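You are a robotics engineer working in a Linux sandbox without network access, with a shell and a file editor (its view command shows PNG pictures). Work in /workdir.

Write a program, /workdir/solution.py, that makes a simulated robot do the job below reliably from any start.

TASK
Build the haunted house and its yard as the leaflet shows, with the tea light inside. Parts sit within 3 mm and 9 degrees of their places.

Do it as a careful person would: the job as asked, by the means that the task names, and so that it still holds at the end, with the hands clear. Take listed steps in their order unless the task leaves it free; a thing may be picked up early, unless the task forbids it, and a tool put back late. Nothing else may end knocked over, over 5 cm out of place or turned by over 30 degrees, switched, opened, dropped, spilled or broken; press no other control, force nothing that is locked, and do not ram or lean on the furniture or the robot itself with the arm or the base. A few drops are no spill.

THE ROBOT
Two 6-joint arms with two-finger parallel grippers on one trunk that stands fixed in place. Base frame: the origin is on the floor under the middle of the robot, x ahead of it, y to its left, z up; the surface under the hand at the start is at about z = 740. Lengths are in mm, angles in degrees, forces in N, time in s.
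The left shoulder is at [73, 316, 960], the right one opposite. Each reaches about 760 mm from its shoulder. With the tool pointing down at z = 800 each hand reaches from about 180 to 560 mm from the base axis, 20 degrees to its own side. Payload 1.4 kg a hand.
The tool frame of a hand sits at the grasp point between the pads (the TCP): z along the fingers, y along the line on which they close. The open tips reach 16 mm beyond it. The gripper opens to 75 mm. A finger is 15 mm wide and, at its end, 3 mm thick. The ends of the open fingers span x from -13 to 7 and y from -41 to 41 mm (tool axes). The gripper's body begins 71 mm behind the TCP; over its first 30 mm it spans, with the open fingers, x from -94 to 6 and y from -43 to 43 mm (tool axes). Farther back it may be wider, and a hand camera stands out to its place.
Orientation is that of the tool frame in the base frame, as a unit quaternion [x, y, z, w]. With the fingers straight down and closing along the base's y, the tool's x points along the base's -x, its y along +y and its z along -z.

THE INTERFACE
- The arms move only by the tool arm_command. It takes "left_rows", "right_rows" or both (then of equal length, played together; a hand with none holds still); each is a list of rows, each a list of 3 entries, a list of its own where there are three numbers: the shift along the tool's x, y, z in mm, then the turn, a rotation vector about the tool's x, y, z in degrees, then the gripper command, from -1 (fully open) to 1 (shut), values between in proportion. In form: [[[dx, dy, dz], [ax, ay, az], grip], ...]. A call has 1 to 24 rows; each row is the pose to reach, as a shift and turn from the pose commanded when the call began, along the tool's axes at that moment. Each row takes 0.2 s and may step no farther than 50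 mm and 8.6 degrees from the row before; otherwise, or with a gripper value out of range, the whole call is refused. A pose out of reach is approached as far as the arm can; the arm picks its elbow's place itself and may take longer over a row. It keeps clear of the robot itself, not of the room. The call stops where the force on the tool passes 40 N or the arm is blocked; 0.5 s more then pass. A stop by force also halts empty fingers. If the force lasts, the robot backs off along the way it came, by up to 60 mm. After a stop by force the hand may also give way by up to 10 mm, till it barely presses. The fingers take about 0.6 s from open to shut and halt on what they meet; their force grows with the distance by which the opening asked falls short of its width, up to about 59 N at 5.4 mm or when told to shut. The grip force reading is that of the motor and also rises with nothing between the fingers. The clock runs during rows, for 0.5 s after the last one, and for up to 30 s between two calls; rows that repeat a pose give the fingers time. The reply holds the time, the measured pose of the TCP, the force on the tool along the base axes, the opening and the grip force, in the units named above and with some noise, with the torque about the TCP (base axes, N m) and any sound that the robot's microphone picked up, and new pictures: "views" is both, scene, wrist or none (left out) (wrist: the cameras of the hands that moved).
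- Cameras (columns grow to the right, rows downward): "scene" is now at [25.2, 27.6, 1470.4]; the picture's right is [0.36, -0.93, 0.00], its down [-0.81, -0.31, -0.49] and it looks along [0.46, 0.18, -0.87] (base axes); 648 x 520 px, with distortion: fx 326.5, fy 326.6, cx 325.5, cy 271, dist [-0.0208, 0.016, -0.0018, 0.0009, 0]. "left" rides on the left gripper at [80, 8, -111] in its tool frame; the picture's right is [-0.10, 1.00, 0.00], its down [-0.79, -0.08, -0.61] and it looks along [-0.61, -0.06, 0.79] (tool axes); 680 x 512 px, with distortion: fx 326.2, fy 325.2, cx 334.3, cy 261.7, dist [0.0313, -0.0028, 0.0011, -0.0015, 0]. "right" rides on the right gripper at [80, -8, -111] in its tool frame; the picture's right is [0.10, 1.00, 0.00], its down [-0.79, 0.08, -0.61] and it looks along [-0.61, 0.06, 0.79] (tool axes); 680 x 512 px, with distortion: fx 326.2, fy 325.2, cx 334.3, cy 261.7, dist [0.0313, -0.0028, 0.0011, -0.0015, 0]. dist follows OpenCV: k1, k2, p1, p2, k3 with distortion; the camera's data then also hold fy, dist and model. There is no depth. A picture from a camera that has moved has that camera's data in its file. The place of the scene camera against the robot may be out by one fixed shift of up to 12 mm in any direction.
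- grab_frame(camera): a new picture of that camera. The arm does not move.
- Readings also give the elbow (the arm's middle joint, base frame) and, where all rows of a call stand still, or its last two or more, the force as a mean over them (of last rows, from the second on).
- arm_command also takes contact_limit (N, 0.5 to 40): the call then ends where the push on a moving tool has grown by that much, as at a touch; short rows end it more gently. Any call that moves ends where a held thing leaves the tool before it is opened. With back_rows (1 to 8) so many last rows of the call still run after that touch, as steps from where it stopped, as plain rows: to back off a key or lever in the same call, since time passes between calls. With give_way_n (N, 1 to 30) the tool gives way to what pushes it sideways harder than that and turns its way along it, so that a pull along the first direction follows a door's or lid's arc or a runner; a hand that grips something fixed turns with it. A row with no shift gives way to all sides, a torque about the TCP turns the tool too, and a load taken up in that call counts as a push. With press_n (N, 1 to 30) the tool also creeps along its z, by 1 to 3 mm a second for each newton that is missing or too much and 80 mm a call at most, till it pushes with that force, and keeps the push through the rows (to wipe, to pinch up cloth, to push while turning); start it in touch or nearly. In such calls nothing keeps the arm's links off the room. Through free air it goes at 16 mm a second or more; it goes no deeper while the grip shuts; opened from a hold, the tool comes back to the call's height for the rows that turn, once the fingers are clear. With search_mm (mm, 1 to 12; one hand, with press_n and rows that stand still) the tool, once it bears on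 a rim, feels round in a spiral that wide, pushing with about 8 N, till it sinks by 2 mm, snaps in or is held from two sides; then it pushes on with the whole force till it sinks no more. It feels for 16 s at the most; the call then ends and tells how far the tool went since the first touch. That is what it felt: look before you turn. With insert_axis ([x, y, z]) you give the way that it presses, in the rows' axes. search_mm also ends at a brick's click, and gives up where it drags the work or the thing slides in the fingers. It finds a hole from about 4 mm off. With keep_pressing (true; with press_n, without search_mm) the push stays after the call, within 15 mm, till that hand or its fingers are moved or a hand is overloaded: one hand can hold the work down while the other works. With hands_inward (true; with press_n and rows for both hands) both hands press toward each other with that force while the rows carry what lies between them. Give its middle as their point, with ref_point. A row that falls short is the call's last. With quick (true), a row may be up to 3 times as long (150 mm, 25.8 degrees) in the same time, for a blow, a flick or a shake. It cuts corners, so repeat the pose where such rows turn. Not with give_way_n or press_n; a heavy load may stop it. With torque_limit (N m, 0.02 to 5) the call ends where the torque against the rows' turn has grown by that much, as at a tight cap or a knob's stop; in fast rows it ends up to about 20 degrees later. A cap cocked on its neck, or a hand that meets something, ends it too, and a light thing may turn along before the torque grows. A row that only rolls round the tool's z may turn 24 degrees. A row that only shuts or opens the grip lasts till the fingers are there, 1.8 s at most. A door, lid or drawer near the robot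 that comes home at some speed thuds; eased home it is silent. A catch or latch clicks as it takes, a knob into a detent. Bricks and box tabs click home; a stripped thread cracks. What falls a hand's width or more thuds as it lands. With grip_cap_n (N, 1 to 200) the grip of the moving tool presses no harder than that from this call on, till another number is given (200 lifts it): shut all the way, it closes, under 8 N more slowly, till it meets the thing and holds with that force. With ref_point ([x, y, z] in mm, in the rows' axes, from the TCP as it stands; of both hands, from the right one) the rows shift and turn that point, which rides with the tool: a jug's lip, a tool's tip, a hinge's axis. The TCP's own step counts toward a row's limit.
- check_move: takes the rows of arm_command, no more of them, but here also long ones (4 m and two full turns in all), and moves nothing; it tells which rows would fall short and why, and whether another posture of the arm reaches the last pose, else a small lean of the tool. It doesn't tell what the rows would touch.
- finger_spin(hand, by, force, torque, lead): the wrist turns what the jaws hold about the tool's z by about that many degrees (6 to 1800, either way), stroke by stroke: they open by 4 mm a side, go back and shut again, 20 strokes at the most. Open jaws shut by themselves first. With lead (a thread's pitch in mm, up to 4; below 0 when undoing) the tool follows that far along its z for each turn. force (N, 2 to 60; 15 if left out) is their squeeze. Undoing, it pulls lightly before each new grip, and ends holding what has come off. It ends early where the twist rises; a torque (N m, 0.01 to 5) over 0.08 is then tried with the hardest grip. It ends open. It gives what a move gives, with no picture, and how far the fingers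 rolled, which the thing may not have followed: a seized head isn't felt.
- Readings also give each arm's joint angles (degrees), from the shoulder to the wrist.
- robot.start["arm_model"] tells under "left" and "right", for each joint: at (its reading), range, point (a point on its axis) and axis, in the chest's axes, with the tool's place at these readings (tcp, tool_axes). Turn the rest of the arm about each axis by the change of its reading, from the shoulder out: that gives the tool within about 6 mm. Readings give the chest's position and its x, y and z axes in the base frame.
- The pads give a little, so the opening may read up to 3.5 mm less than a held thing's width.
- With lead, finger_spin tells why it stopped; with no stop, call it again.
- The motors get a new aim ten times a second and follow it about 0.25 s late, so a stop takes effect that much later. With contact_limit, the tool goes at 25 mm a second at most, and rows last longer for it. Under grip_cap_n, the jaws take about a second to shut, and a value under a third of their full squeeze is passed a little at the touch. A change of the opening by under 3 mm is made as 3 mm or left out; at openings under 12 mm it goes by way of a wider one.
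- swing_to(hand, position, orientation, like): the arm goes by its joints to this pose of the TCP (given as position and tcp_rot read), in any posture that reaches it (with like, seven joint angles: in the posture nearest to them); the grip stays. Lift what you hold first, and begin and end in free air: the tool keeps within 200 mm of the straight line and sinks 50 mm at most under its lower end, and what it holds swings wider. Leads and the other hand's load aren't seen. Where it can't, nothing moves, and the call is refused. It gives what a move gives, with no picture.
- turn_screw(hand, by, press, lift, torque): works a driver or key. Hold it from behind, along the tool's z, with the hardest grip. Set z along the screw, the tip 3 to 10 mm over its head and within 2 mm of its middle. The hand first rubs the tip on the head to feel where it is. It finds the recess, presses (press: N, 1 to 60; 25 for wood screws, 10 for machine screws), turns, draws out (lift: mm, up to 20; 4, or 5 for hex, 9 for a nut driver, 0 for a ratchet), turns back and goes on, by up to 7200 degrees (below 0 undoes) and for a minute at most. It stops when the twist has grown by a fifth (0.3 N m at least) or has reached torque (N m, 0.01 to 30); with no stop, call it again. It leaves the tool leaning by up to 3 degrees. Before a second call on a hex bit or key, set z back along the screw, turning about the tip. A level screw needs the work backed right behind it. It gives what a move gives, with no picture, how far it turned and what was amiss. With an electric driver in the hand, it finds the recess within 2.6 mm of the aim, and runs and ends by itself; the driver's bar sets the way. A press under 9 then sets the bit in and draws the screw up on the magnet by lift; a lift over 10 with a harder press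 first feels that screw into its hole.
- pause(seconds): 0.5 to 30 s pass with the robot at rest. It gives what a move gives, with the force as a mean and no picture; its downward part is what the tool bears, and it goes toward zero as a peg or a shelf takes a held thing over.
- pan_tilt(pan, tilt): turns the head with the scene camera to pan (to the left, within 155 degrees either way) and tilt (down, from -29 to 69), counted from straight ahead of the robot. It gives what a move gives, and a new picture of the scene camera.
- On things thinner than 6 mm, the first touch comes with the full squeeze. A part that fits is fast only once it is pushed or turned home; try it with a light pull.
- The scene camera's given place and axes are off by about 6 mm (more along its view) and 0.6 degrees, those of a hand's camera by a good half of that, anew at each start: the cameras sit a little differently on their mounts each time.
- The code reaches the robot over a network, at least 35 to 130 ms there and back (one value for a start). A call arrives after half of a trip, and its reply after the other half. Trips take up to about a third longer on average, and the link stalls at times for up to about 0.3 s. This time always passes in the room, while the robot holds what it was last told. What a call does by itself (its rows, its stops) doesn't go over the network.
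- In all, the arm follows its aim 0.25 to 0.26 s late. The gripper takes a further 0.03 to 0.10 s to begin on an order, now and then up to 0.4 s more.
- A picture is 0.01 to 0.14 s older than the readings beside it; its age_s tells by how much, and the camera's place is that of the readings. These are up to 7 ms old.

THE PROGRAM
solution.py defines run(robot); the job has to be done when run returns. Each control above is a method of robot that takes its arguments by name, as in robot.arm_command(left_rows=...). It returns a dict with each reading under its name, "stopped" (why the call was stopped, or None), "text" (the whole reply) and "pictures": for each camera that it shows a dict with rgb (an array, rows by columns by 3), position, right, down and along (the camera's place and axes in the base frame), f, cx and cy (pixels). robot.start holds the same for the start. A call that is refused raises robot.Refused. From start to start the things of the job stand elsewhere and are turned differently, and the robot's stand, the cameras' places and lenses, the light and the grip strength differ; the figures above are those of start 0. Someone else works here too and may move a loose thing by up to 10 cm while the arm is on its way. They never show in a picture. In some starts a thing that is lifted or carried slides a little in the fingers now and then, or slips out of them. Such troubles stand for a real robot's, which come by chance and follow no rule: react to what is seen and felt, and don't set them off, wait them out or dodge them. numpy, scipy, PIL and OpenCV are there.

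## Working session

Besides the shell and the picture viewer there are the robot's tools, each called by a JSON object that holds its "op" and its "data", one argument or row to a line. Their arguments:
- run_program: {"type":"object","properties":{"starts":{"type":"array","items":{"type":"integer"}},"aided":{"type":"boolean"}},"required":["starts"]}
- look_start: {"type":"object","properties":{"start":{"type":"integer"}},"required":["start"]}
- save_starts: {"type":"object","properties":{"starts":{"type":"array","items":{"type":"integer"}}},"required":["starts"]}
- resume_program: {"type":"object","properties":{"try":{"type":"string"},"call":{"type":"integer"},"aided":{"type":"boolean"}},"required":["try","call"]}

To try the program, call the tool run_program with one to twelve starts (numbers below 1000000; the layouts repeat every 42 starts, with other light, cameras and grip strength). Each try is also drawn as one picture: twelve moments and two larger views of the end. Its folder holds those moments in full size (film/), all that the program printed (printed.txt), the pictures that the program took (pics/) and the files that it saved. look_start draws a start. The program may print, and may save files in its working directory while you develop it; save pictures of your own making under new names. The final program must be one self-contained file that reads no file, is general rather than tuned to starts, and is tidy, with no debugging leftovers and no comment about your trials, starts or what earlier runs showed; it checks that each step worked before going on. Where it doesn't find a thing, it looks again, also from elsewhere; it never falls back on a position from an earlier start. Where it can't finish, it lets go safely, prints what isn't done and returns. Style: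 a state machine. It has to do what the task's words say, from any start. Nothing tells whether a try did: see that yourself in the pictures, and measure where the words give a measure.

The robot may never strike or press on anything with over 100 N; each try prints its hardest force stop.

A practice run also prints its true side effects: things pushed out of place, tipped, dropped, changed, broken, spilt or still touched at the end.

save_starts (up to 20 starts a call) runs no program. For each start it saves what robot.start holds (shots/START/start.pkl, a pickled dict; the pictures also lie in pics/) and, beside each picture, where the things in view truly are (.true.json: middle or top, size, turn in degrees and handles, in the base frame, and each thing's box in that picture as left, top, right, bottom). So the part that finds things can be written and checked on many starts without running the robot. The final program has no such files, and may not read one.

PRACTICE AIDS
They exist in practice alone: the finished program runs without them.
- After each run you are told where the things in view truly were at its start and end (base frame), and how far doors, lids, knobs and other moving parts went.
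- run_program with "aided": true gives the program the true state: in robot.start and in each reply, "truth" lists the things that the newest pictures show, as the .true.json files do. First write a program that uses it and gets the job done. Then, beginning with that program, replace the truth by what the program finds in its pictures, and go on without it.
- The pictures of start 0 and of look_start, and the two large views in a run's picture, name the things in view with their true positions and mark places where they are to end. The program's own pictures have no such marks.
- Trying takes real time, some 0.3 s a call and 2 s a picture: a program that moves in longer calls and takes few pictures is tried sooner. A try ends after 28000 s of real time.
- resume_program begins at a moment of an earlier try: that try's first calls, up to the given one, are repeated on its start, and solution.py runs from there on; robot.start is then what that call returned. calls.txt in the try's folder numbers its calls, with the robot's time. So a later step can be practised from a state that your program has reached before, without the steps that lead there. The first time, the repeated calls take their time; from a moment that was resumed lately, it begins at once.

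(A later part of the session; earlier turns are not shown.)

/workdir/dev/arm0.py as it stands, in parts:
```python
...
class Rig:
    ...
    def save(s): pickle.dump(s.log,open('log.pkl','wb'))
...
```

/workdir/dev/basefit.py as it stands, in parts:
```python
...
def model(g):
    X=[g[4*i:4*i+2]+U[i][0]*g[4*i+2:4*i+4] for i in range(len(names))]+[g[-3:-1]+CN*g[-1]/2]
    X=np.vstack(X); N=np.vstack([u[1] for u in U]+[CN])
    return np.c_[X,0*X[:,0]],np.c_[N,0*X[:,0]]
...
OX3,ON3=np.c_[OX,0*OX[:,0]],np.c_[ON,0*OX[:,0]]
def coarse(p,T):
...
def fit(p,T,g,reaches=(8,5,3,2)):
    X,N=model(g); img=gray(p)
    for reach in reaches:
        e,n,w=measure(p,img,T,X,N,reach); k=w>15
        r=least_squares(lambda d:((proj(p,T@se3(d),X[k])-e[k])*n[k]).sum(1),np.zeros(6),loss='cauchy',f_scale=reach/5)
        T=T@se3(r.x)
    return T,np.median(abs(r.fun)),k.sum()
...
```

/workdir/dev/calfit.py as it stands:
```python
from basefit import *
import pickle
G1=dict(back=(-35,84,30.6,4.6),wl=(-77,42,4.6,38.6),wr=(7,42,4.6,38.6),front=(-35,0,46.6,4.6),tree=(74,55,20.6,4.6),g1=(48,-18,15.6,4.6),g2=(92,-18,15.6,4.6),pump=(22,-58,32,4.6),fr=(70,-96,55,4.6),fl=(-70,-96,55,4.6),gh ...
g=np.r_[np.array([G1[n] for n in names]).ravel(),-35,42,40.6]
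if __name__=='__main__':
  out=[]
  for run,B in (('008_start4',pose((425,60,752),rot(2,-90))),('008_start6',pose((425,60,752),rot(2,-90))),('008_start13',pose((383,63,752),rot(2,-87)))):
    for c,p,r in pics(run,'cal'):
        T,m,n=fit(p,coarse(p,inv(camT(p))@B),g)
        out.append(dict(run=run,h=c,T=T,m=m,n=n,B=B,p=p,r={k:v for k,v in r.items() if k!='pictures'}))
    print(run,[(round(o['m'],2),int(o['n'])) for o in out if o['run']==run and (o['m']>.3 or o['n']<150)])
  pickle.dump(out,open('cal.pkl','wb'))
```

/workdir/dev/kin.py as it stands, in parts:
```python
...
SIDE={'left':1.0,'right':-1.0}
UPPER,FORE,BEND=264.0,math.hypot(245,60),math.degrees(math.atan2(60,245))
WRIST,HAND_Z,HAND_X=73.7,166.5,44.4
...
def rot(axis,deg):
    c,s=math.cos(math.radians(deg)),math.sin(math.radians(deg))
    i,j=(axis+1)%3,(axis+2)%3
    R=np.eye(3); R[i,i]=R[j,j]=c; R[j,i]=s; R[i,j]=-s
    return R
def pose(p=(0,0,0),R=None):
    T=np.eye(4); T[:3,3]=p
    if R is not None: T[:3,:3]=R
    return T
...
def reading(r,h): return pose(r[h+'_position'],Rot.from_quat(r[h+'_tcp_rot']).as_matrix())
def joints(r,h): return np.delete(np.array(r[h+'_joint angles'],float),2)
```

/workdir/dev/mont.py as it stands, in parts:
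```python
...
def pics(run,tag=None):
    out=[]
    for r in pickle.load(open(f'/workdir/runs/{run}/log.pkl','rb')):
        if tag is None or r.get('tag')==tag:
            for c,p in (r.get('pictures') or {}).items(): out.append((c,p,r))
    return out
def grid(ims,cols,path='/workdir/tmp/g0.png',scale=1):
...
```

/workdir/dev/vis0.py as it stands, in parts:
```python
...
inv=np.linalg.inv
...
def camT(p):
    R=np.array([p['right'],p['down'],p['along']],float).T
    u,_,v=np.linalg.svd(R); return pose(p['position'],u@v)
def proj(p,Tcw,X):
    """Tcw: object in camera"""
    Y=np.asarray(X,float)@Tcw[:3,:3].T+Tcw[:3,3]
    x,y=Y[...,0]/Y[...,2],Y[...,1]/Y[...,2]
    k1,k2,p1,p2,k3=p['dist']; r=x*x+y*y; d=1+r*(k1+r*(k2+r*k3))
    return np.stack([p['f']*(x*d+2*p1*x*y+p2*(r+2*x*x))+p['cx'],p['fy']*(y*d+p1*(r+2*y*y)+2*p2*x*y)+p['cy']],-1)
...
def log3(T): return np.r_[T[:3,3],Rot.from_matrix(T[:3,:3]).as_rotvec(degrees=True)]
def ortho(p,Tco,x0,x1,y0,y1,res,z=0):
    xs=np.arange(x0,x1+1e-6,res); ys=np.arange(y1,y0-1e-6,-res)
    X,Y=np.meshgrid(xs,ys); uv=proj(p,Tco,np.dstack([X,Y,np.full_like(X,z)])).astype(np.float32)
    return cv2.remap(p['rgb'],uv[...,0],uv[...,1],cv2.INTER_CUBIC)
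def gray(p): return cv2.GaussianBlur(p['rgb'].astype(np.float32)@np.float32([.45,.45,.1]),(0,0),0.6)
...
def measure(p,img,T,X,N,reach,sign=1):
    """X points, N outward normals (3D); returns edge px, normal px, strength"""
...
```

```bash
cd /workdir/dev; cat > kinfit.py <<'E'
from vis0 import *
import pickle
D=pickle.load(open('cal.pkl','rb'))
def frames(h,q):
    s=SIDE[h]; F=[]
    T=pose((60,300*s,960),rot(2,-s*q[0])); F.append((T,np.array([0,0,-s])))
    T=T@pose((20,0,0),rot(1,q[1])); F.append((T,np.array([0,1,0.])))
    T=T@pose((0,0,UPPER),rot(1,q[2])); F.append((T,np.array([0,1,0.])))
    T=T@pose((-60,0,245),rot(1,q[3])); F.append((T,np.array([0,1,0.])))
    T=T@pose((0,0,WRIST),rot(0,s*(90-q[4]))); F.append((T,np.array([-s,0,0.])))
    T=T@pose(R=rot(2,-s*q[5])); F.append((T,np.array([0,0,-s])))
    return F,T@pose((HAND_X,0,HAND_Z))
MASS=[(1,(0,0,132),1.47),(2,(-50,0,125),0.98),(3,(20,0,50),0.47),(4,(0,0,30),0.40),(5,(15,0,70),0.6)]
def grav(h,q):
    F,_=frames(h,q); tau=np.zeros(6)
    for j,c,m in MASS:
        P=(F[j][0]@np.r_[c,1])[:3]
        for i in range(j+1):
            a=F[i][0][:3,:3]@F[i][1]; tau[i]+=a@np.cross((P-F[i][0][:3,3])/1000,[0,0,-9.81*m])
    return tau
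def jac(h,q,P):
    F,_=frames(h,q)
    return np.array([np.r_[np.cross(T[:3,:3]@a,P-T[:3,3])*np.pi/180,T[:3,:3]@a] for T,a in F]).T
if __name__=='__main__':
  for run in ('008_start4','008_start6','008_start13'):
    for h in SIDE:
        S=[o for o in D if o['run']==run and o['h']==h]
        rows=[]; prev=None
        for o in S:
            q=joints(o['r'],h); E=camT(o['p']); C=o['B']@inv(o['T'])
            y=np.r_[C[:3,3]-E[:3,3],log3(C@inv(E))[3:]]
            J=jac(h,q,E[:3,3]); tau=grav(h,q); R=E[:3,:3]
            mount=np.block([[R,0*R],[0*R,R]])
            d=E[:3,3]-o['B'][:3,3]; K=np.array([[0,d[2],-d[1]],[-d[2],0,d[0]],[d[1],-d[0],0]])*np.pi/180
            world=np.block([[np.eye(3),K],[0*R,np.eye(3)]])
            sg=np.sign(q-prev) if prev is not None else np.zeros(6); prev=q
            # evaluate at the base point seen
            M=np.eye(6); M[:3,3:]=-K
            rows.append((M@y,dict(off=M@J,mount=M@mount,world=M@world,grav=M@J*tau,gs=M@J*np.tanh(tau/0.05),dirn=M@J*sg,gain=M@J*(q-[0,40,70,60,90,0])/57,s1=M@J*np.sin(np.radians(q)),c1=M@J*np.cos(np.radians(q)))))
        W=np.tile([1/.4,1/.4,1/.6,1/.2,1/.2,1/.1],len(S)); Y=np.concatenate([r[0] for r in rows])
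        print(run,h,'raw',Y.reshape(-1,6).std(0))
        for keys in (('off','mount','world'),('off','mount','world','grav'),('off','mount','world','grav','gs'),('off','mount','world','grav','dirn'),('off','mount','world','grav','gs','dirn'),('off','mount','world','grav','gs','dirn','gain')):
            A=np.vstack([np.hstack([r[1][k] for k in keys]) for r in rows])
            pri=np.concatenate([dict(off=[2]*6,mount=[3,3,3,.4,.4,.4],world=[1,1,1,.2,.2,.4],grav=[1]*6,gs=[.5]*6,dirn=[.5]*6,gain=[.5]*6)[k] for k in keys])
            w=W.copy()
            for _ in range(3):
                x=np.linalg.solve((A.T*w**2)@A+np.diag(1/pri**2),(A.T*w**2)@Y); r=Y-A@x; w=W/np.sqrt(1+(r*W/3)**2)
            print('   ',len(keys),keys[-1],1.48*np.median(abs(r.reshape(-1,6)),0))
        for i,k in enumerate(keys): print('        ',k,x[6*i:6*i+6])
E
python3 kinfit.py
```

```text
008_start4 left raw [2.59 2.64 1.05 0.78 0.72 0.23]
    3 world [0.79 0.83 0.64 0.2  0.32 0.13]
    4 grav [0.47 0.43 0.35 0.23 0.28 0.13]
    5 gs [0.56 0.52 0.36 0.23 0.28 0.13]
    5 dirn [0.42 0.26 0.29 0.18 0.22 0.06]
    6 dirn [0.3  0.34 0.31 0.2  0.24 0.06]
    7 gain [0.28 0.33 0.29 0.2  0.24 0.06]
         off [-0.6  -0.45  0.63  0.08  0.01  2.66]
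         mount [-1.98  0.94  0.51  0.29  0.12  0.05]
         world [ 2.84 -1.18 -0.71  0.62 -0.61 -0.67]
         grav [ 0.    0.05  0.02  0.16 -0.09 -0.02]
         gs [ 0.   -0.03  0.04  0.07  0.02 -0.15]
         dirn [-0.13 -0.05 -0.02 -0.03  0.02 -0.08]
         gain [-0.   -0.16 -0.15  0.05 -0.05  0.03]
008_start4 right raw [5.   4.3  4.53 0.33 0.91 0.28]
    3 world [0.82 1.14 0.5  0.15 0.19 0.11]
    4 grav [0.73 1.1  0.63 0.14 0.17 0.11]
    5 gs [0.75 1.01 0.63 0.12 0.2  0.13]
    5 dirn [0.4  0.48 0.45 0.13 0.17 0.09]
    6 dirn [0.38 0.53 0.43 0.1  0.17 0.09]
    7 gain [0.35 0.6  0.46 0.14 0.21 0.09]
         off [-0.69  0.75 -1.15  3.21  1.62  0.77]
         mount [ 1.29 -0.87  6.4   0.08  0.14  0.06]
         world [ 4.57  3.33 -0.36 -0.43 -0.32  1.17]
         grav [ 0.    0.04  0.03  0.71 -0.89 -0.07]
         gs [ 0.    0.05 -0.07  0.07  0.01 -0.28]
         dirn [-0.12 -0.05  0.08  0.09  0.04 -0.04]
         gain [-0.36 -0.36 -0.    0.28 -0.52 -0.08]
008_start6 left raw [2.11 2.15 3.56 0.28 0.55 0.44]
    3 world [0.62 0.72 0.49 0.11 0.36 0.15]
    4 grav [0.56 0.58 0.29 0.12 0.34 0.14]
    5 gs [0.56 0.7  0.29 0.15 0.34 0.15]
    5 dirn [0.38 0.47 0.29 0.12 0.34 0.06]
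    6 dirn [0.27 0.45 0.26 0.12 0.35 0.05]
    7 gain [0.27 0.48 0.3  0.11 0.36 0.05]
         off [ 0.66 -1.02  0.18  0.43  2.16 -0.24]
         mount [ 1.17  2.15 -0.02  0.05 -0.07 -0.07]
         world [ 2.76 -1.91 -0.6   0.23 -0.31  0.07]
         grav [ 0.    0.11 -0.03  0.3   0.04 -0.03]
         gs [ 0.   -0.06  0.01  0.06  0.07 -0.18]
         dirn [-0.12 -0.03 -0.01 -0.   -0.05 -0.04]
         gain [ 0.   -0.42  0.04  0.04  0.01  0.02]
008_start6 right raw [1.89 1.4  1.44 0.34 0.16 0.23]
    3 world [0.53 0.54 0.38 0.09 0.1  0.12]
    4 grav [0.53 0.48 0.31 0.08 0.07 0.13]
    5 gs [0.48 0.23 0.25 0.1  0.09 0.09]
    5 dirn [0.29 0.32 0.24 0.09 0.1  0.04]
    6 dirn [0.33 0.29 0.26 0.09 0.09 0.04]
    7 gain [0.29 0.25 0.31 0.1  0.1  0.06]
         off [ 0.24  0.05 -0.53  0.64  0.78 -1.51]
         mount [-1.09 -1.09  0.35  0.03  0.21  0.12]
         world [ 1.33  0.98 -0.17 -0.37 -0.39  0.35]
         grav [ 0.    0.05  0.02  0.26 -0.4  -0.06]
         gs [ 0.    0.   -0.03  0.1   0.01 -0.21]
         dirn [-0.1  -0.03 -0.02 -0.02 -0.02 -0.02]
         gain [-0.29 -0.23  0.07  0.14 -0.31 -0.07]
008_start13 left raw [6.4  5.49 2.16 1.16 1.23 0.33]
    3 world [0.63 0.88 0.46 0.24 0.33 0.19]
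    4 grav [0.43 0.74 0.52 0.25 0.37 0.18]
    5 gs [0.41 0.82 0.52 0.25 0.35 0.17]
    5 dirn [0.35 0.33 0.47 0.23 0.34 0.05]
    6 dirn [0.41 0.33 0.5  0.24 0.34 0.05]
    7 gain [0.38 0.33 0.47 0.18 0.31 0.05]
         off [ 0.58 -1.24  1.29 -1.33  0.09 -4.73]
         mount [ 0.98 -1.28 -6.82  0.03  0.15  0.3 ]
         world [-0.32 -0.54 -0.23  0.27 -0.4   0.68]
         grav [ 0.    0.11 -0.2   0.57  1.24 -0.01]
         gs [ 0.   -0.08  0.08 -0.    0.02 -0.02]
         dirn [-0.13 -0.03 -0.03 -0.   -0.06 -0.02]
         gain [ 0.11 -0.3  -0.1  -0.31  0.2   0.  ]
008_start13 right raw [1.14 1.07 0.98 0.2  0.24 0.2 ]
    3 world [0.87 0.74 0.29 0.14 0.21 0.16]
    4 grav [0.81 0.77 0.35 0.12 0.23 0.15]
    5 gs [0.84 0.86 0.34 0.09 0.24 0.14]
    5 dirn [0.26 0.17 0.35 0.1  0.24 0.05]
    6 dirn [0.23 0.16 0.35 0.1  0.25 0.05]
    7 gain [0.28 0.22 0.28 0.11 0.25 0.04]
         off [ 0.14 -0.86 -0.21 -0.18  0.72 -0.47]
         mount [ 1.39 -0.75  1.78  0.07  0.15  0.02]
         world [-0.09  0.1  -0.36  0.03 -0.11 -0.17]
         grav [ 0.    0.06  0.12 -0.04  0.21  0.  ]
         gs [ 0.   -0.05 -0.01  0.03  0.07 -0.  ]
         dirn [-0.14 -0.03 -0.    0.01 -0.05 -0.01]
         gain [ 0.17 -0.07 -0.01 -0.16  0.03  0.01]
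```

```bash
cd /workdir/dev; cat > steps.py <<'E'
from calfit import *
P=pics('009_start6','step'); B=pose((425,60,752),rot(2,-90))
T=None; out=[]
for c,p,r in P:
    if T is None: T=coarse(p,inv(camT(p))@B)
    else: T=inv(camT(p))@E@T
    T,m,n=fit(p,T,g); E=camT(p)
    M=inv(E)@reading(r,c)
    true=B@inv(T)@M
    out.append(np.r_[r['cmd'][c][:3,3],reading(r,c)[:3,3],true[:3,3],joints(r,c),r['left_contact_force']])
o=np.array(out); o[:,:15]-=o[0,:15]
np.set_printoptions(precision=1)
for a in o: print(a[:3],a[3:6],a[6:9],a[9:15],a[15:])
E
python3 steps.py
```

```text
[0. 0. 0.] [0. 0. 0.] [0. 0. 0.] [0. 0. 0. 0. 0. 0.] [-2.7  0.7  0.3]
[ 1. -0.  0.] [ 1.7 -0.8 -1. ] [ 1.5 -1.2 -1.1] [ 0.   0.6 -0.8  0.3  0.  -0.1] [-3.2  0.7  0.3]
[ 2. -0.  0.] [ 2.8 -1.1 -1.6] [ 2.3 -1.8 -1.9] [ 0.   0.8 -1.   0.2  0.  -0.2] [-2.4  1.4 -0.4]
[ 3. -0.  0.] [ 3.2 -0.7 -1.2] [ 2.5 -1.9 -1.6] [-0.1  0.8 -1.   0.3  0.  -0.3] [-2.   1.3 -0.1]
[ 4. -0.  0.] [ 5.2 -1.5 -1.3] [ 4.5 -2.8 -1.6] [-0.1  1.2 -1.9  0.6  0.  -0.3] [-5.4  2.8  0.1]
[ 5. -0.  0.] [ 6.1 -1.3 -2. ] [ 5.2 -2.9 -2.1] [-0.2  1.6 -2.3  0.8  0.  -0.5] [-8.6  4.7  0.1]
[ 6. -0.  0.] [ 6.8 -1.9 -2.5] [ 5.7 -3.3 -2.9] [-0.2  1.7 -2.5  0.8  0.  -0.5] [-2.6  1.3 -0.4]
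[ 5. -0.  0.] [ 6.7 -2.1 -2.4] [ 5.7 -3.2 -2.8] [-0.2  1.7 -2.5  0.8  0.  -0.5] [-1.9  0.7 -1.2]
[ 4. -0.  0.] [ 6.6 -2.4 -2. ] [ 5.7 -3.2 -2.5] [-0.1  1.7 -2.5  0.7  0.  -0.5] [-0.4 -0.5  0. ]
[ 3. -0.  0.] [ 4.8 -1.  -3.8] [ 3.7 -2.3 -4.3] [-0.2  1.7 -2.   0.7  0.  -0.6] [ 4.4 -3.5 -0.1]
[ 2. -0.  0.] [ 3.3 -0.7 -4.9] [ 2.6 -1.  -5.6] [ 0.   1.6 -1.6  0.5  0.  -0.8] [ 3.3 -3.  -0.6]
[ 1. -0.  0.] [ 2.6 -0.2 -5.5] [ 2.  -0.6 -6. ] [ 0.   1.6 -1.4  0.5  0.  -0.8] [ 3.1 -1.4 -0.7]
[ 0. -0.  0.] [ 1.1  0.2 -5.8] [ 0.6  0.3 -6.5] [ 0.   1.3 -0.8  0.3  0.  -0.8] [ 3.6 -1.8 -0.1]
[0. 1. 0.] [ 1.2  0.5 -5.9] [ 0.5  0.3 -6.6] [ 0.   1.3 -0.8  0.2  0.  -0.8] [ 3.1 -1.8  0.1]
[0. 2. 0.] [ 0.2  1.6 -5.7] [-0.6  1.  -6.4] [-0.1  1.  -0.2  0.   0.  -0.9] [ 7.1 -3.8 -0.5]
[0. 3. 0.] [ 0.1  2.1 -6.7] [-0.4  1.8 -7.2] [-0.1  1.  -0.1 -0.1  0.  -1. ] [ 3.7 -2.  -1.1]
[0. 4. 0.] [-0.1  3.1 -5.9] [-1.2  2.  -6.3] [-0.2  0.8  0.1 -0.1  0.  -1. ] [ 2.5 -0.8  1. ]
[0. 5. 0.] [ 0.3  3.7 -5.6] [-0.7  2.5 -6. ] [-0.3  0.7  0.3 -0.2  0.  -1.2] [ 2.  -1.7 -0.4]
[0. 6. 0.] [-0.3  4.4 -5.6] [-1.4  3.2 -6.4] [-0.4  0.5  0.6 -0.4  0.  -1.2] [ 2.9 -2.1  0.6]
[0. 5. 0.] [-0.1  4.9 -5.7] [-0.8  4.1 -6.3] [-0.4  0.5  0.6 -0.3  0.  -1.2] [ 1.1 -0.5 -0.7]
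[0. 4. 0.] [-0.1  4.9 -5.6] [-0.8  4.2 -6.2] [-0.4  0.5  0.6 -0.3  0.  -1.2] [ 0.8 -1.9  0. ]
[0. 3. 0.] [-0.4  4.3 -5.6] [-0.8  4.  -6.2] [-0.3  0.5  0.6 -0.3  0.  -1.2] [ 0.4  0.1 -0.3]
[0. 2. 0.] [ 0.2  2.9 -4.9] [ 0.3  3.1 -5.1] [-0.2  0.5  0.4 -0.3  0.  -1.2] [-1.1  1.   0.1]
[0. 1. 0.] [ 0.7  1.6 -4.2] [ 0.9  2.1 -4.5] [-0.1  0.5  0.2 -0.3  0.  -1. ] [-1.6  1.2  0.2]
[ 0. -0.  0.] [ 1.1  1.1 -3.6] [ 1.2  1.6 -3.7] [-0.1  0.5  0.  -0.3  0.  -1.1] [-2.9  2.8 -0.6]
[ 0. -0.  1.] [ 2.   0.6 -2.1] [ 2.5  0.8 -2.7] [-0.1  0.5 -0.4  0.   0.  -1.1] [ 3.9 -2.1 -1.1]
[ 0. -0.  2.] [ 1.6  0.3 -2.1] [ 2.1  1.  -2.3] [ 0.   0.6 -0.5  0.2  0.  -1. ] [-6.2  4.9 -0.8]
[ 0. -0.  3.] [ 1.6  0.3 -1.3] [ 1.9  0.5 -1.8] [ 0.   0.5 -0.6  0.3  0.  -1. ] [ 2.5 -0.8 -0.5]
[ 0. -0.  4.] [ 1.1  0.4 -1.2] [ 1.5  0.8 -1.6] [ 0.   0.6 -0.6  0.5  0.  -0.9] [-1.   1.1 -0.8]
[ 0. -0.  5.] [ 1.   0.9 -0.8] [ 1.1  0.9 -1.4] [ 0.   0.6 -0.7  0.7  0.  -1. ] [-1.8  0.4 -0.6]
[ 0. -0.  6.] [ 0.5  0.8 -0.2] [ 0.9  1.1 -0.8] [ 0.   0.6 -0.8  0.9  0.  -0.9] [-6.1  4.2 -0.6]
[ 0. -0.  5.] [ 1.2  0.6 -0.1] [ 1.4  0.9 -0.6] [ 0.   0.5 -0.9  0.8  0.  -1. ] [ 1.   0.4 -0.4]
[ 0. -0.  4.] [ 1.3  0.7 -0.3] [ 1.3  1.  -0.5] [-0.1  0.6 -0.9  0.8  0.  -1. ] [-4.4  2.1 -0.4]
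[ 0. -0.  3.] [ 1.5  0.5 -0.5] [ 1.4  1.  -0.7] [ 0.   0.6 -0.9  0.7  0.  -1. ] [-5.1  3.   0.3]
[ 0. -0.  2.] [ 1.8  0.2 -0.1] [ 1.6  0.4 -0.1] [ 0.   0.6 -0.9  0.6  0.  -1. ] [ 0.9 -0.5  0.5]
[ 0. -0.  1.] [ 1.8  0.2 -0.1] [ 1.6  0.4 -0.1] [ 0.   0.6 -0.9  0.6  0.  -1. ] [0.8 0.4 0.3]
[ 0. -0.  0.] [ 2.2 -0.6 -1.3] [ 2.2  0.1 -1.6] [ 0.   0.6 -0.7  0.2  0.  -0.9] [1.3 0.8 1. ]
```

```bash
cd /workdir/dev; cat > flat2.py <<'E'
from calfit import *
RUN={'008_start4':(425,60,-90),'008_start6':(425,60,-90),'008_start13':(383,63,-87),'009_start6':(425,60,-90)}
out={}
for run,b in RUN.items():
    B=pose((b[0],b[1],752),rot(2,b[2])); L=[]
    for c,p,r in pics(run,'flat'):
        T,m,n=fit(p,coarse(p,inv(camT(p))@B),g)
        img=cv2.GaussianBlur(p['rgb'].astype(np.float32),(0,0),.6); X,N=model(g)
        for reach in (4,2):
            e,nn,w=measure(p,gray(p),T,X,N,reach); e2,n2,w2=measure(p,img,T,OX3,ON3,reach)
            Y=np.vstack([X,OX3]); e=np.vstack([e,e2]); nn=np.vstack([nn,n2]); k=np.r_[w,w2]>15
            rr=least_squares(lambda d:((proj(p,T@se3(d),Y[k])-e[k])*nn[k]).sum(1),np.zeros(6),loss='cauchy',f_scale=.4); T=T@se3(rr.x)
        E=camT(p); C=B@inv(T)
        print(run,round(m,2),n,C[:3,3]-E[:3,3],log3(C@inv(E))[3:])
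        L.append((p,T))
    out[run]=(L,B,r['truth'])
pickle.dump(out,open('flat.pkl','wb'))
E
python3 flat2.py; cat > flat3.py <<'E'
from calfit import *
out=pickle.load(open('flat.pkl','rb'))
import json,re
PARTS={'door':('008_start4',510,122,-92,108,123),'tall':('008_start4',504,9,-91,64,122),'bat':('008_start4',367,119,-91,74,42),'fence':('008_start4',381,7,-86,73,47),
'grave':('008_start6',375,100,-87,27,48),'ghost':('008_start6',381,8,-86,52,66),'wall':('008_start13',436,113,-94,108,78),'ridge':('008_start13',333,61,-96,127,63),'pumpkin':('008_start13',430,5,-87,50,52),'window':('009_start6',384,108,-91,108,123)}
res=0.2; M={}
for n,(run,x,y,a,w,h) in PARTS.items():
    L,B,_=out[run]; F=inv(B)@pose((x,y,756),rot(2,a+180))@pose((0,-h/2,0))
    O=np.array([ortho(p,T@F,-w/2-6,w/2+6,-6,h+6,res) for p,T in L]).astype(float)
    O[O.sum(-1)==0]=np.nan
    M[n]=np.nan_to_num(np.nanmedian(O,0)).astype(np.uint8)
pickle.dump((M,PARTS),open('med.pkl','wb'))
def ticks(n):
    im=M[n].copy(); w,h=PARTS[n][4:]
    for x in range(-60,61,10):
        c=int(round((x+w/2+6)/res))
        if 0<=c<im.shape[1]: im[::4,c]=(0,0,255) if x==0 else (0,160,255)
    for y in range(0,h+6,10): im[int(round((h+6-y)/res)),::4]=(0,160,255)
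    return im
grid([ticks(n) for n in ('door','window','tall')],3)
grid([ticks(n) for n in ('wall','ridge','bat','fence','ghost','pumpkin')],3,'/workdir/tmp/g1.png')
E
python3 flat3.py 2>/dev/null
```

```text
008_start4 0.29 215 [-6.79 -2.32 -2.39] [ 0.97 -0.24  2.62]
008_start4 0.4 223 [ 2.03 -3.29 -3.17] [0.23 0.04 2.27]
008_start4 0.31 264 [-7.29  2.48 -1.63] [ 1.03 -0.21  2.79]
008_start4 0.22 141 [-5.36  1.61 -3.34] [1.35 0.12 2.54]
008_start4 0.28 262 [-6.12  1.07 -1.51] [1.2  0.13 2.48]
008_start6 0.29 306 [ 2.51 -3.67  2.86] [ 1.71 -0.94 -0.75]
008_start6 0.34 214 [ 0.78 -2.32 -2.96] [ 2.17 -0.2  -0.96]
008_start6 0.29 318 [ 0.79 -6.53  6.4 ] [ 2.31 -0.96 -0.68]
008_start6 0.32 253 [ 6.28 -5.96  4.54] [ 1.92 -0.41 -1.01]
008_start6 0.26 318 [ 3.32 -5.23  4.43] [ 1.85 -0.71 -0.92]
008_start13 0.33 165 [2.4  6.29 1.96] [-0.97 -2.07 -4.7 ]
008_start13 0.4 193 [-12.2    1.67   1.4 ] [-0.02 -1.18 -4.94]
008_start13 0.13 206 [7.48 2.59 2.96] [-1.   -1.8  -4.47]
008_start13 0.12 105 [ 6.78 -0.61  3.92] [-0.78 -2.15 -4.59]
008_start13 0.2 90 [ 9.32 -0.81  0.89] [-1.07 -1.07 -4.85]
008_start13 0.27 222 [ 9.29 -1.63  3.07] [-0.93 -1.12 -4.96]
009_start6 0.25 242 [ 5.83 -2.72  3.19] [ 1.59 -0.45 -0.79]
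009_start6 0.37 225 [-0.76 -3.98 -4.49] [ 2.45 -0.88 -0.99]
009_start6 0.33 266 [ 0.94 -5.7   5.6 ] [ 2.23 -1.13 -0.65]
009_start6 0.27 141 [ 2.84 -4.32  3.3 ] [ 1.62 -1.09 -0.88]
009_start6 0.28 266 [ 4.87 -5.86  5.28] [ 2.02 -0.46 -0.99]
```

View /workdir/tmp/g0.png

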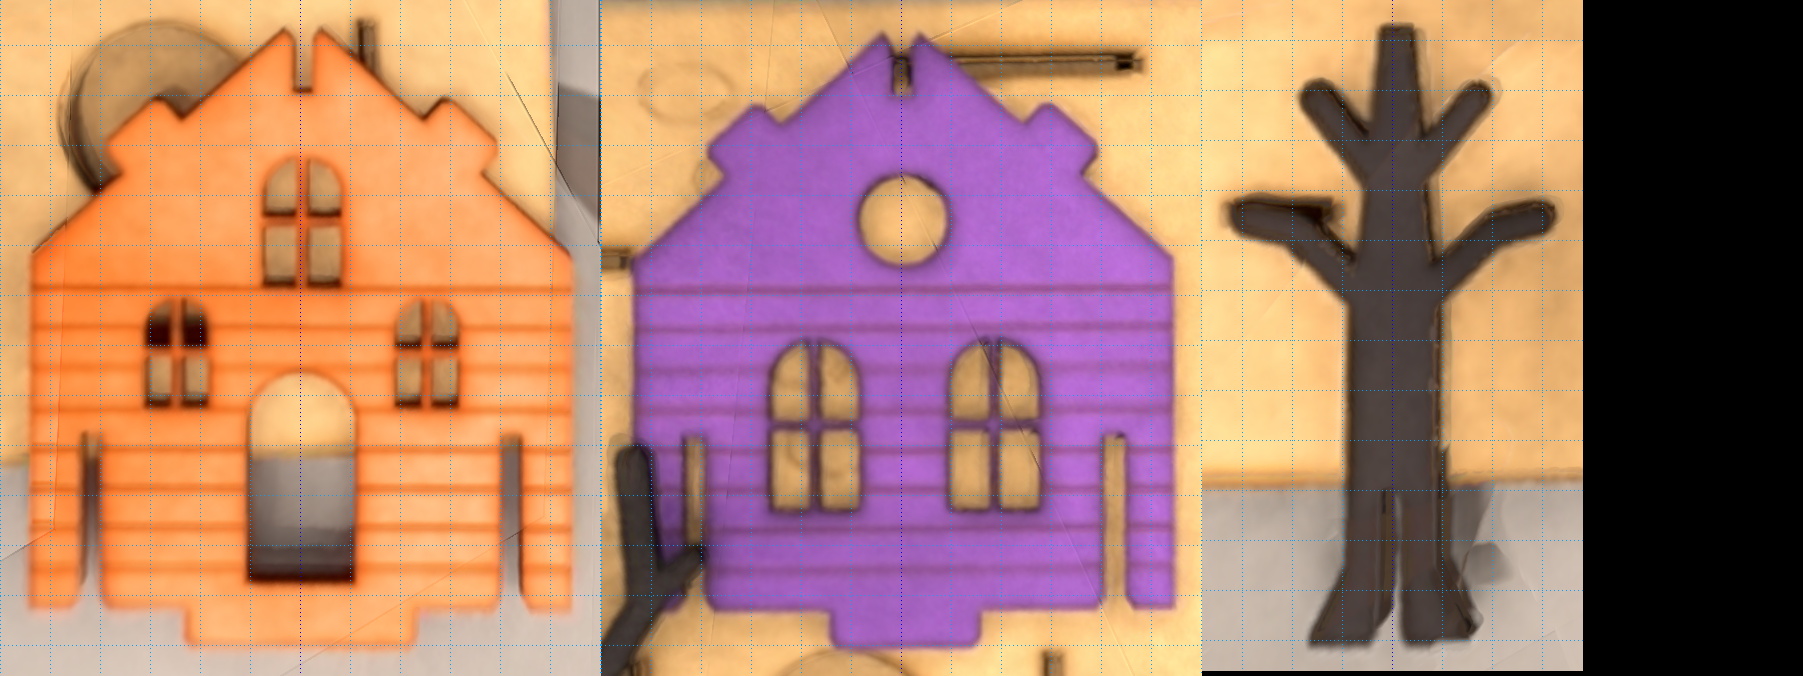

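View /workdir/tmp/g1.png

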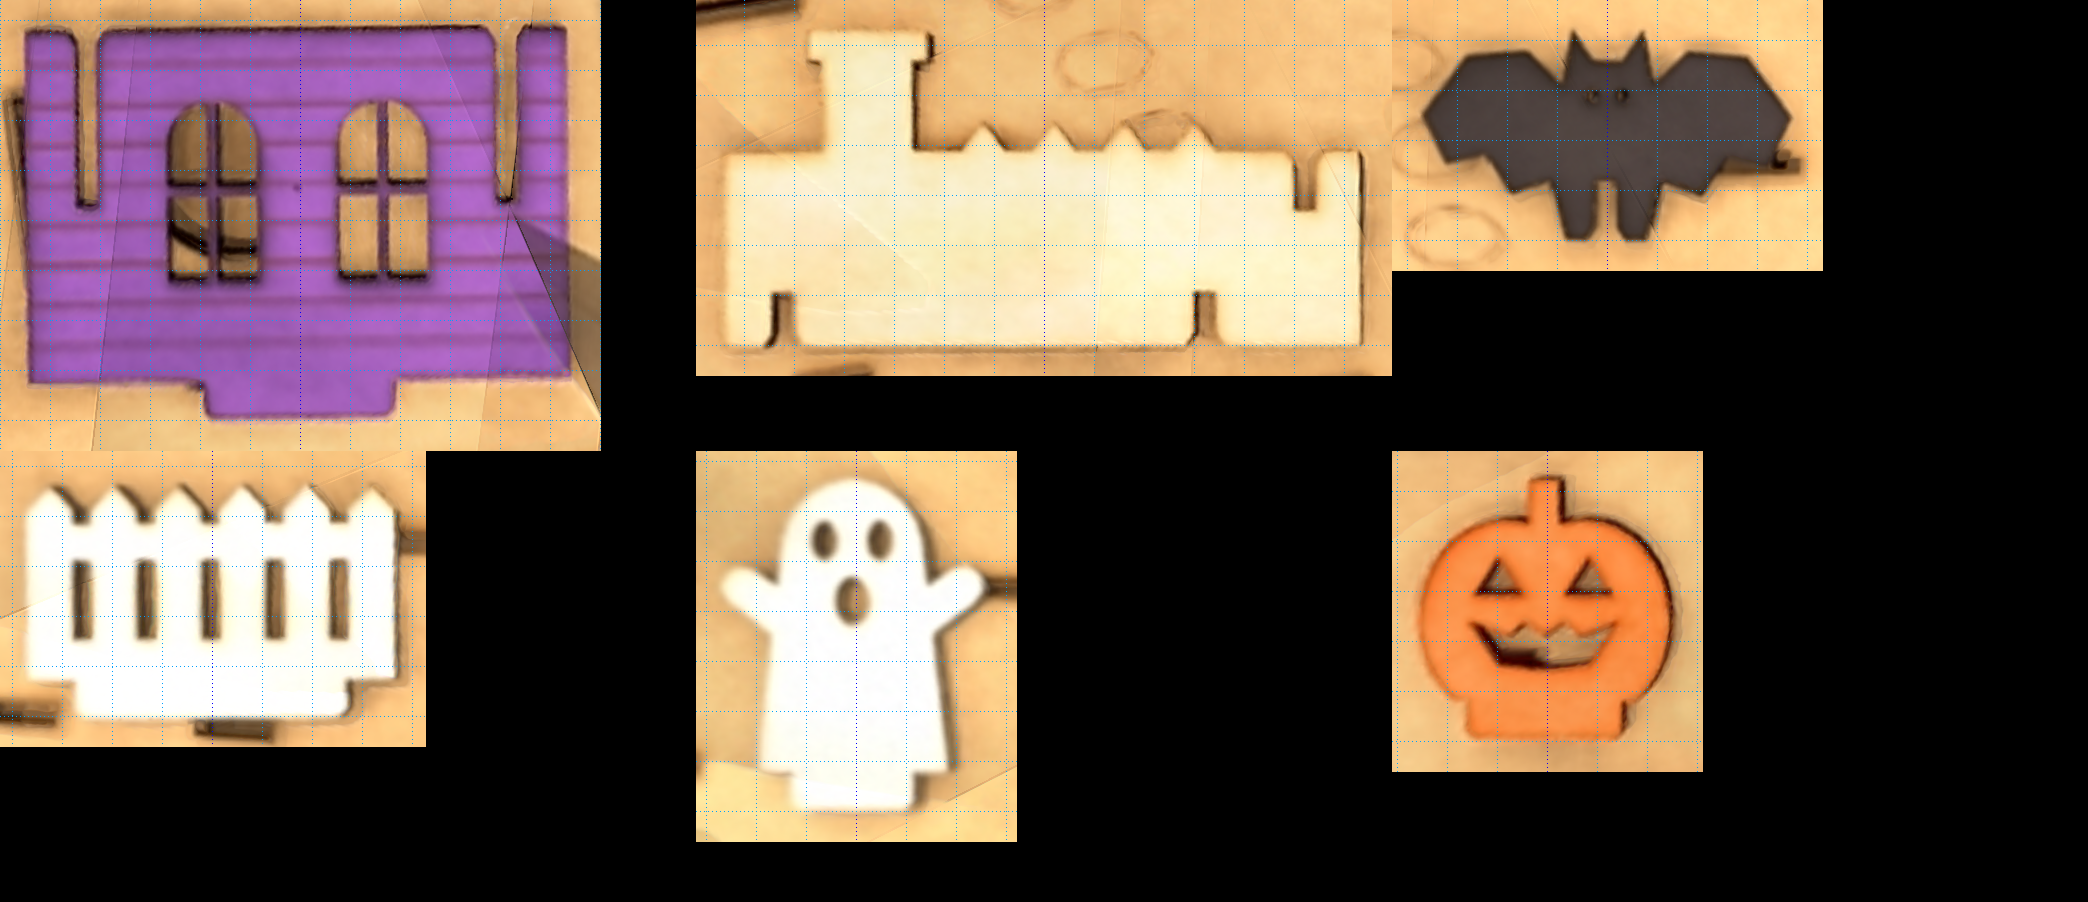

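```bash
cd /workdir/dev; cat > shapes.py <<'E'
import numpy as np
def mirrored(half):
    """Closed counter-clockwise outline from its right half, listed from bottom to top."""
    return np.array(list(half)+[(-x,z) for x,z in reversed(half) if x>0],float)
def tab(half): return [(half-1.5,0),(half,1.5),(half,7.7)]
def arc(cx,cz,rx,rz,a0,a1,n): return [(cx+rx*np.cos(a),cz+rz*np.sin(a)) for a in np.radians(np.linspace(a0,a1,n))]
def gable(half):
    return mirrored(tab(half)+[(38.4,7.7),(39.7,10),(39.7,42.7),(44.3,42.7),(44.3,10),(45.6,7.7),(54,7.7),(54,77.7),(35.8,93.9),(39.2,97.7),(39.0,99.8),(29.7,108.1),(27.6,108.2),(24.2,104.2),(3.4,122.7),(2.3,120.7),(2.3,110.7)])
OUT={
'door':gable(23),'window':gable(15),
'wall':mirrored(tab(19)+[(54,7.7),(54,77.7),(45.6,77.7),(44.3,75.4),(44.3,42.4),(39.7,42.4),(39.7,75.4),(38.4,77.7)]),
'ridge':np.array([(-63.5,0),(-55.6,0),(-54.3,2.3),(-54.3,10.8),(-49.7,10.8),(-49.7,2.3),(-48.4,0),(28.4,0),(29.7,2.3),(29.7,10.8),(34.3,10.8),(34.3,2.3),(35.6,0),(63.5,0),(63.5,39),(55.6,39),(54.3,36.7),(54.3,27.2),(49.7,27.2),(49.7,36.7),(48.4,39)]+[p for x in (30.8,16.5,2.2,-12.1) for p in ((x+4.3,39),(x,44.5),(x-4.3,39))]+[(-26,39),(-26,56.6),(-23,56.6),(-23,63),(-47,63),(-47,56.6),(-44,56.6),(-44,39),(-63.5,39)]),
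'bat':mirrored([(2.3,11.8),(2.3,2.3),(3.6,0),(8.3,0),(11,11.4),(19.4,9.2),(23.4,16),(31.8,15),(36.8,24.4),(28.2,36.6),(16.4,37.8),(9.2,31.4),(7.2,42),(3,35.8)]),
'tall':mirrored([(2.3,31),(2.3,2.3),(3.6,0),(16.5,0),(9.5,16),(9.5,68),(20,79.5),(30,81),(32,84.5),(29.5,87.5),(19,85.5),(8.6,76),(6.4,91),(19.3,106.5),(18,110.5),(14.7,110.3),(5.6,100),(3.6,122)]),
'fence':mirrored(tab(27.2)+[(36.5,7.7)]+[p for x in (32,19.2,6.4) for p in ((x+4.5,39),(x+4.5,40.7),(x,46.7),(x-4.5,40.7),(x-4.5,39))]),
'ghost':mirrored(tab(12)+[(18.5,7.7),(16.2,35),(25,42),(26,45.5),(23,48.5),(14.7,45.3)]+arc(0,51.5,14.5,14.5,0,90,6)),
'pumpkin':mirrored(tab(15.7)+arc(7,25,18,19,-58,90,9)+[(3.3,43.6),(3.3,52)]),
'grave':mirrored(tab(7.5)+[(13.5,7.7)]+arc(0,34.2,13.5,13.5,0,90,6)),
}
E
cat > flat4.py <<'E'
from calfit import *; from shapes import *
out=pickle.load(open('flat.pkl','rb')); M,PARTS=pickle.load(open('med.pkl','rb'))
res=0.2
def ticks(im,w,h,o=None):
    im=im.copy()
    for x in range(-60,61,10):
        c=int(round((x+w/2+6)/res))
        if 0<=c<im.shape[1]: im[::4,c]=(0,0,255) if x==0 else (0,160,255)
    for y in range(0,h+6,10): im[int(round((h+6-y)/res)),::4]=(0,160,255)
    if o is not None: cv2.polylines(im,[np.int32(np.c_[o[:,0]+w/2+6,h+6-o[:,1]]/res)],True,(0,255,0))
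    return im
L,B,_=out['009_start6']; w,h=69,111
F=inv(B)@pose((460,37,758),rot(2,94+180))@pose((0,-h/2,0))
ims=[ticks(ortho(p,T@F,-w/2-6,w/2+6,-6,h+6,res),w,h) for p,T in (L[2],L[4])]
ims+=[ticks(M[n],*PARTS[n][4:],OUT[n]) for n in ('grave','pumpkin')]
grid(ims,4)
E
python3 flat4.py
```

```text
(no output)
```

View /workdir/tmp/g0.png

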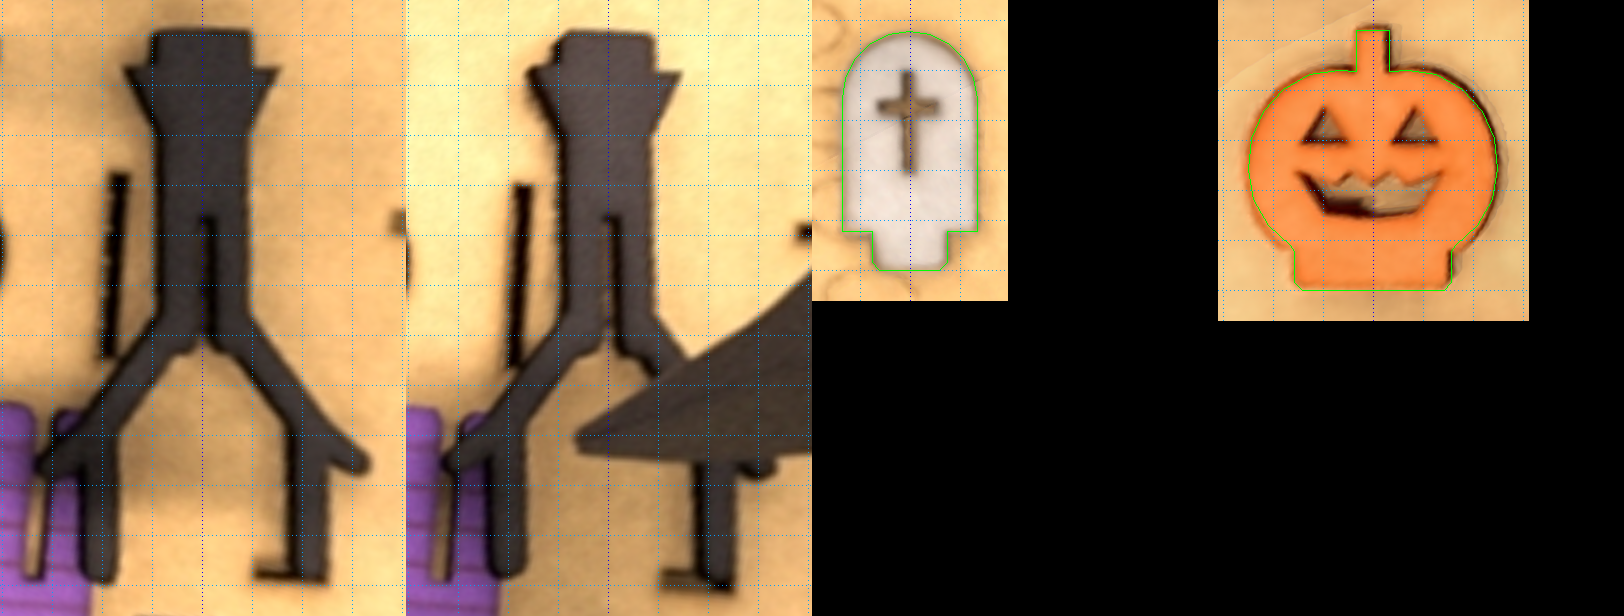

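```bash
cd /workdir/dev; python3 - <<'E'
s=open('shapes.py').read()
s=s.replace("'fence':","'forked':mirrored(tab(10)+[(15.5,7.7),(9.4,20.5),(9.4,57.5),(24,77),(32,83),(34.3,86.5),(32,89.5),(25,87),(25,109),(21,111),(17.5,109),(17,80),(6.5,65.5),(3.8,65),(2.3,62),(2.3,37.5)]),\n'fence':")
open('shapes.py','w').write(s)
E
cat > fing.py <<'E'
from vis0 import *; from mont import *
import pickle
# nominal mount from all logged pictures
for h in SIDE:
    M=[inv(reading(r,h))@camT(p) for run in ('008_start4','008_start6','008_start13') for c,p,r in pics(run) if c==h]
    R=Rot.from_matrix([m[:3,:3] for m in M]).mean(); print(h,np.mean([m[:3,3] for m in M],0),np.std([m[:3,3] for m in M],0),R.as_euler('ZYX',degrees=True),R.as_rotvec(degrees=True)); print(np.round(R.as_matrix(),4).tolist())
    T=pose(np.mean([m[:3,3] for m in M],0),R.as_matrix()); np.save(f'mount_{h}.npy',T)
for s in range(4):
    d=pickle.load(open(f'../shots/{s}/start.pkl','rb')); p=d['pictures']['left']; print(p['f'],p['fy'],p['cx'],p['cy'],p['dist'],(inv(reading(d,'left'))@camT(p))[:3,3],d['pictures']['right']['f'],d['pictures']['scene']['f'])
P=pics('007_start4'); a=[p for c,p,r in P if r['tag']=='show window gable'][0]; b=[p for c,p,r in P if r['tag']=='show chimney ridge'][0]
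c=pics('006_start4','base')[1][1]
def up(i): return np.uint8(255*(i/255.)**0.6)
ims=[cv2.resize(up(c['rgb'][190:470,40:640]),None,fx=2,fy=2,interpolation=cv2.INTER_CUBIC)]
S=[(p,r) for c,p,r in P if r['tag']=='show chimney ridge'][0]
F=reading(S[1],'left')@pose(R=np.array([[1,0,0],[0,0,1],[0,-1,0.]]))
im=up(ortho(S[0],inv(camT(S[0]))@F,-100,40,-30,110,0.25,z=-3)); im[::40,::3]=(0,160,255); im[::3,::40]=(0,160,255)
ims.append(im)
Image.fromarray(np.hstack([ims[0],ims[1][:560]])).save('/workdir/tmp/g0.png')
E
python3 fing.py
```

```text
left [  80.36    7.91 -111.36] [0.25 0.28 0.17] [ 95.59   0.03 -37.75] [-28.48 -31.35  91.77]
[[-0.0975, -0.7869, -0.6094], [0.9952, -0.0774, -0.0592], [-0.0006, -0.6123, 0.7907]]
right [  80.76   -7.76 -110.37] [0.73 0.88 0.42] [ 84.41  -0.01 -37.77] [-30.58 -27.74  81.09]
[[0.0975, -0.7867, -0.6095], [0.9952, 0.0771, 0.0596], [0.0001, -0.6124, 0.7905]]
326.2 325.2 334.3 261.7 [ 0.03 -0.    0.   -0.    0.  ] [  80.28    8.   -111.47] 326.2 326.5
326.2 325.2 334.3 261.7 [ 0.03 -0.    0.   -0.    0.  ] [  80.34    7.37 -111.59] 326.2 305.2
326.2 325.2 334.3 261.7 [ 0.03 -0.    0.   -0.    0.  ] [  80.6     7.81 -111.37] 326.2 316.1
326.2 325.2 334.3 261.7 [ 0.03 -0.    0.   -0.    0.  ] [  80.46    7.7  -111.48] 326.2 317.9
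```

View /workdir/tmp/g0.png

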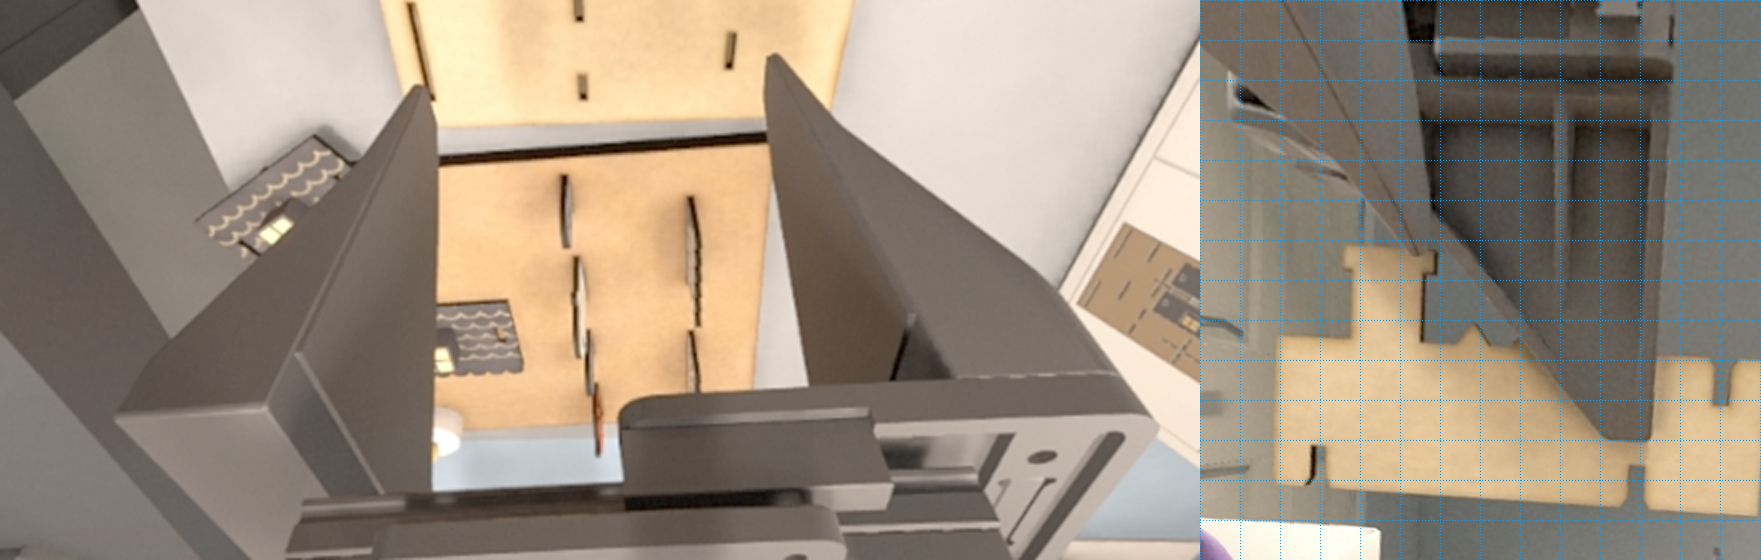

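```bash
cd /workdir/dev; cat > fing2.py <<'E'
from vis0 import *; from mont import *
import pickle
for h in SIDE:
  for run in ('008_start4','008_start6','008_start13'):
    M=np.array([log3(inv(reading(r,h))@camT(p)) for c,p,r in pics(run) if c==h]); print(h,run,M.mean(0),M.std(0))
p=pics('006_start4','base')[1][1]; Mn=np.load('mount_left.npy')
def bp(uv,ax,val):
    uv=np.array(uv,float)/2+(40,190)
    n=cv2.undistortPoints(uv.reshape(-1,1,2),np.array([[p['f'],0,p['cx']],[0,p['fy'],p['cy']],[0,0,1]]),np.array(p['dist'])).reshape(-1,2)
    d=np.c_[n,np.ones(len(n))]@Mn[:3,:3].T; return Mn[:3,3]+d*((val-Mn[ax,3])/d[:,ax])[:,None]
print(bp([(415,86),(372,150),(150,358),(118,412)],0,6.5)); print(bp([(778,55),(832,122),(1035,268),(1158,428)],0,6.5))
print(bp([(423,87),(438,120),(432,490)],1,-37.5)); print(bp([(768,57),(765,88),(808,385)],1,37.5))
# mean edge maps over all saved starts
ims=[]
for h in SIDE:
    acc=[]
    for s in range(44):
        d=pickle.load(open(f'../shots/{s}/start.pkl','rb')); g=gray(d['pictures'][h]); acc.append(np.log(g+10))
    m=np.mean(acc,0); ims.append(np.uint8(np.clip((m-m.min())/(m.max()-m.min())*255,0,255))[180:480,40:640])
grid(ims,2,scale=1.3)
E
python3 fing2.py
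```

```text
left 008_start4 [  80.29    8.09 -111.39  -28.5   -31.31   91.79] [0.27 0.25 0.18 0.08 0.08 0.05]
left 008_start6 [  80.5     7.92 -111.32  -28.43  -31.36   91.82] [0.2  0.24 0.18 0.06 0.05 0.05]
left 008_start13 [  80.32    7.7  -111.36  -28.51  -31.38   91.71] [0.22 0.21 0.13 0.07 0.07 0.05]
right 008_start4 [  81.08   -7.32 -110.52  -30.62  -27.76   81.09] [0.65 0.9  0.41 0.07 0.08 0.06]
right 008_start6 [  81.17   -8.02 -110.58  -30.56  -27.76   81.14] [0.41 0.67 0.3  0.04 0.05 0.03]
right 008_start13 [  79.97   -7.91 -109.99  -30.56  -27.72   81.04] [0.4  0.89 0.25 0.07 0.05 0.04]
[[  6.5  -37.52   9.97]
 [  6.5  -41.18 -12.28]
 [  6.5  -60.48 -56.57]
 [  6.5  -60.24 -64.51]]
[[  6.5   41.28  10.2 ]
 [  6.5   45.3  -14.74]
 [  6.5   61.63 -50.84]
 [  6.5   62.31 -73.32]]
[[  3.28 -37.5   14.54]
 [ -8.47 -37.5   17.89]
 [-55.03 -37.5  -47.94]]
[[ 10.24  37.5    3.6 ]
 [  2.52  37.5    3.97]
 [-32.25  37.5  -43.1 ]]
```

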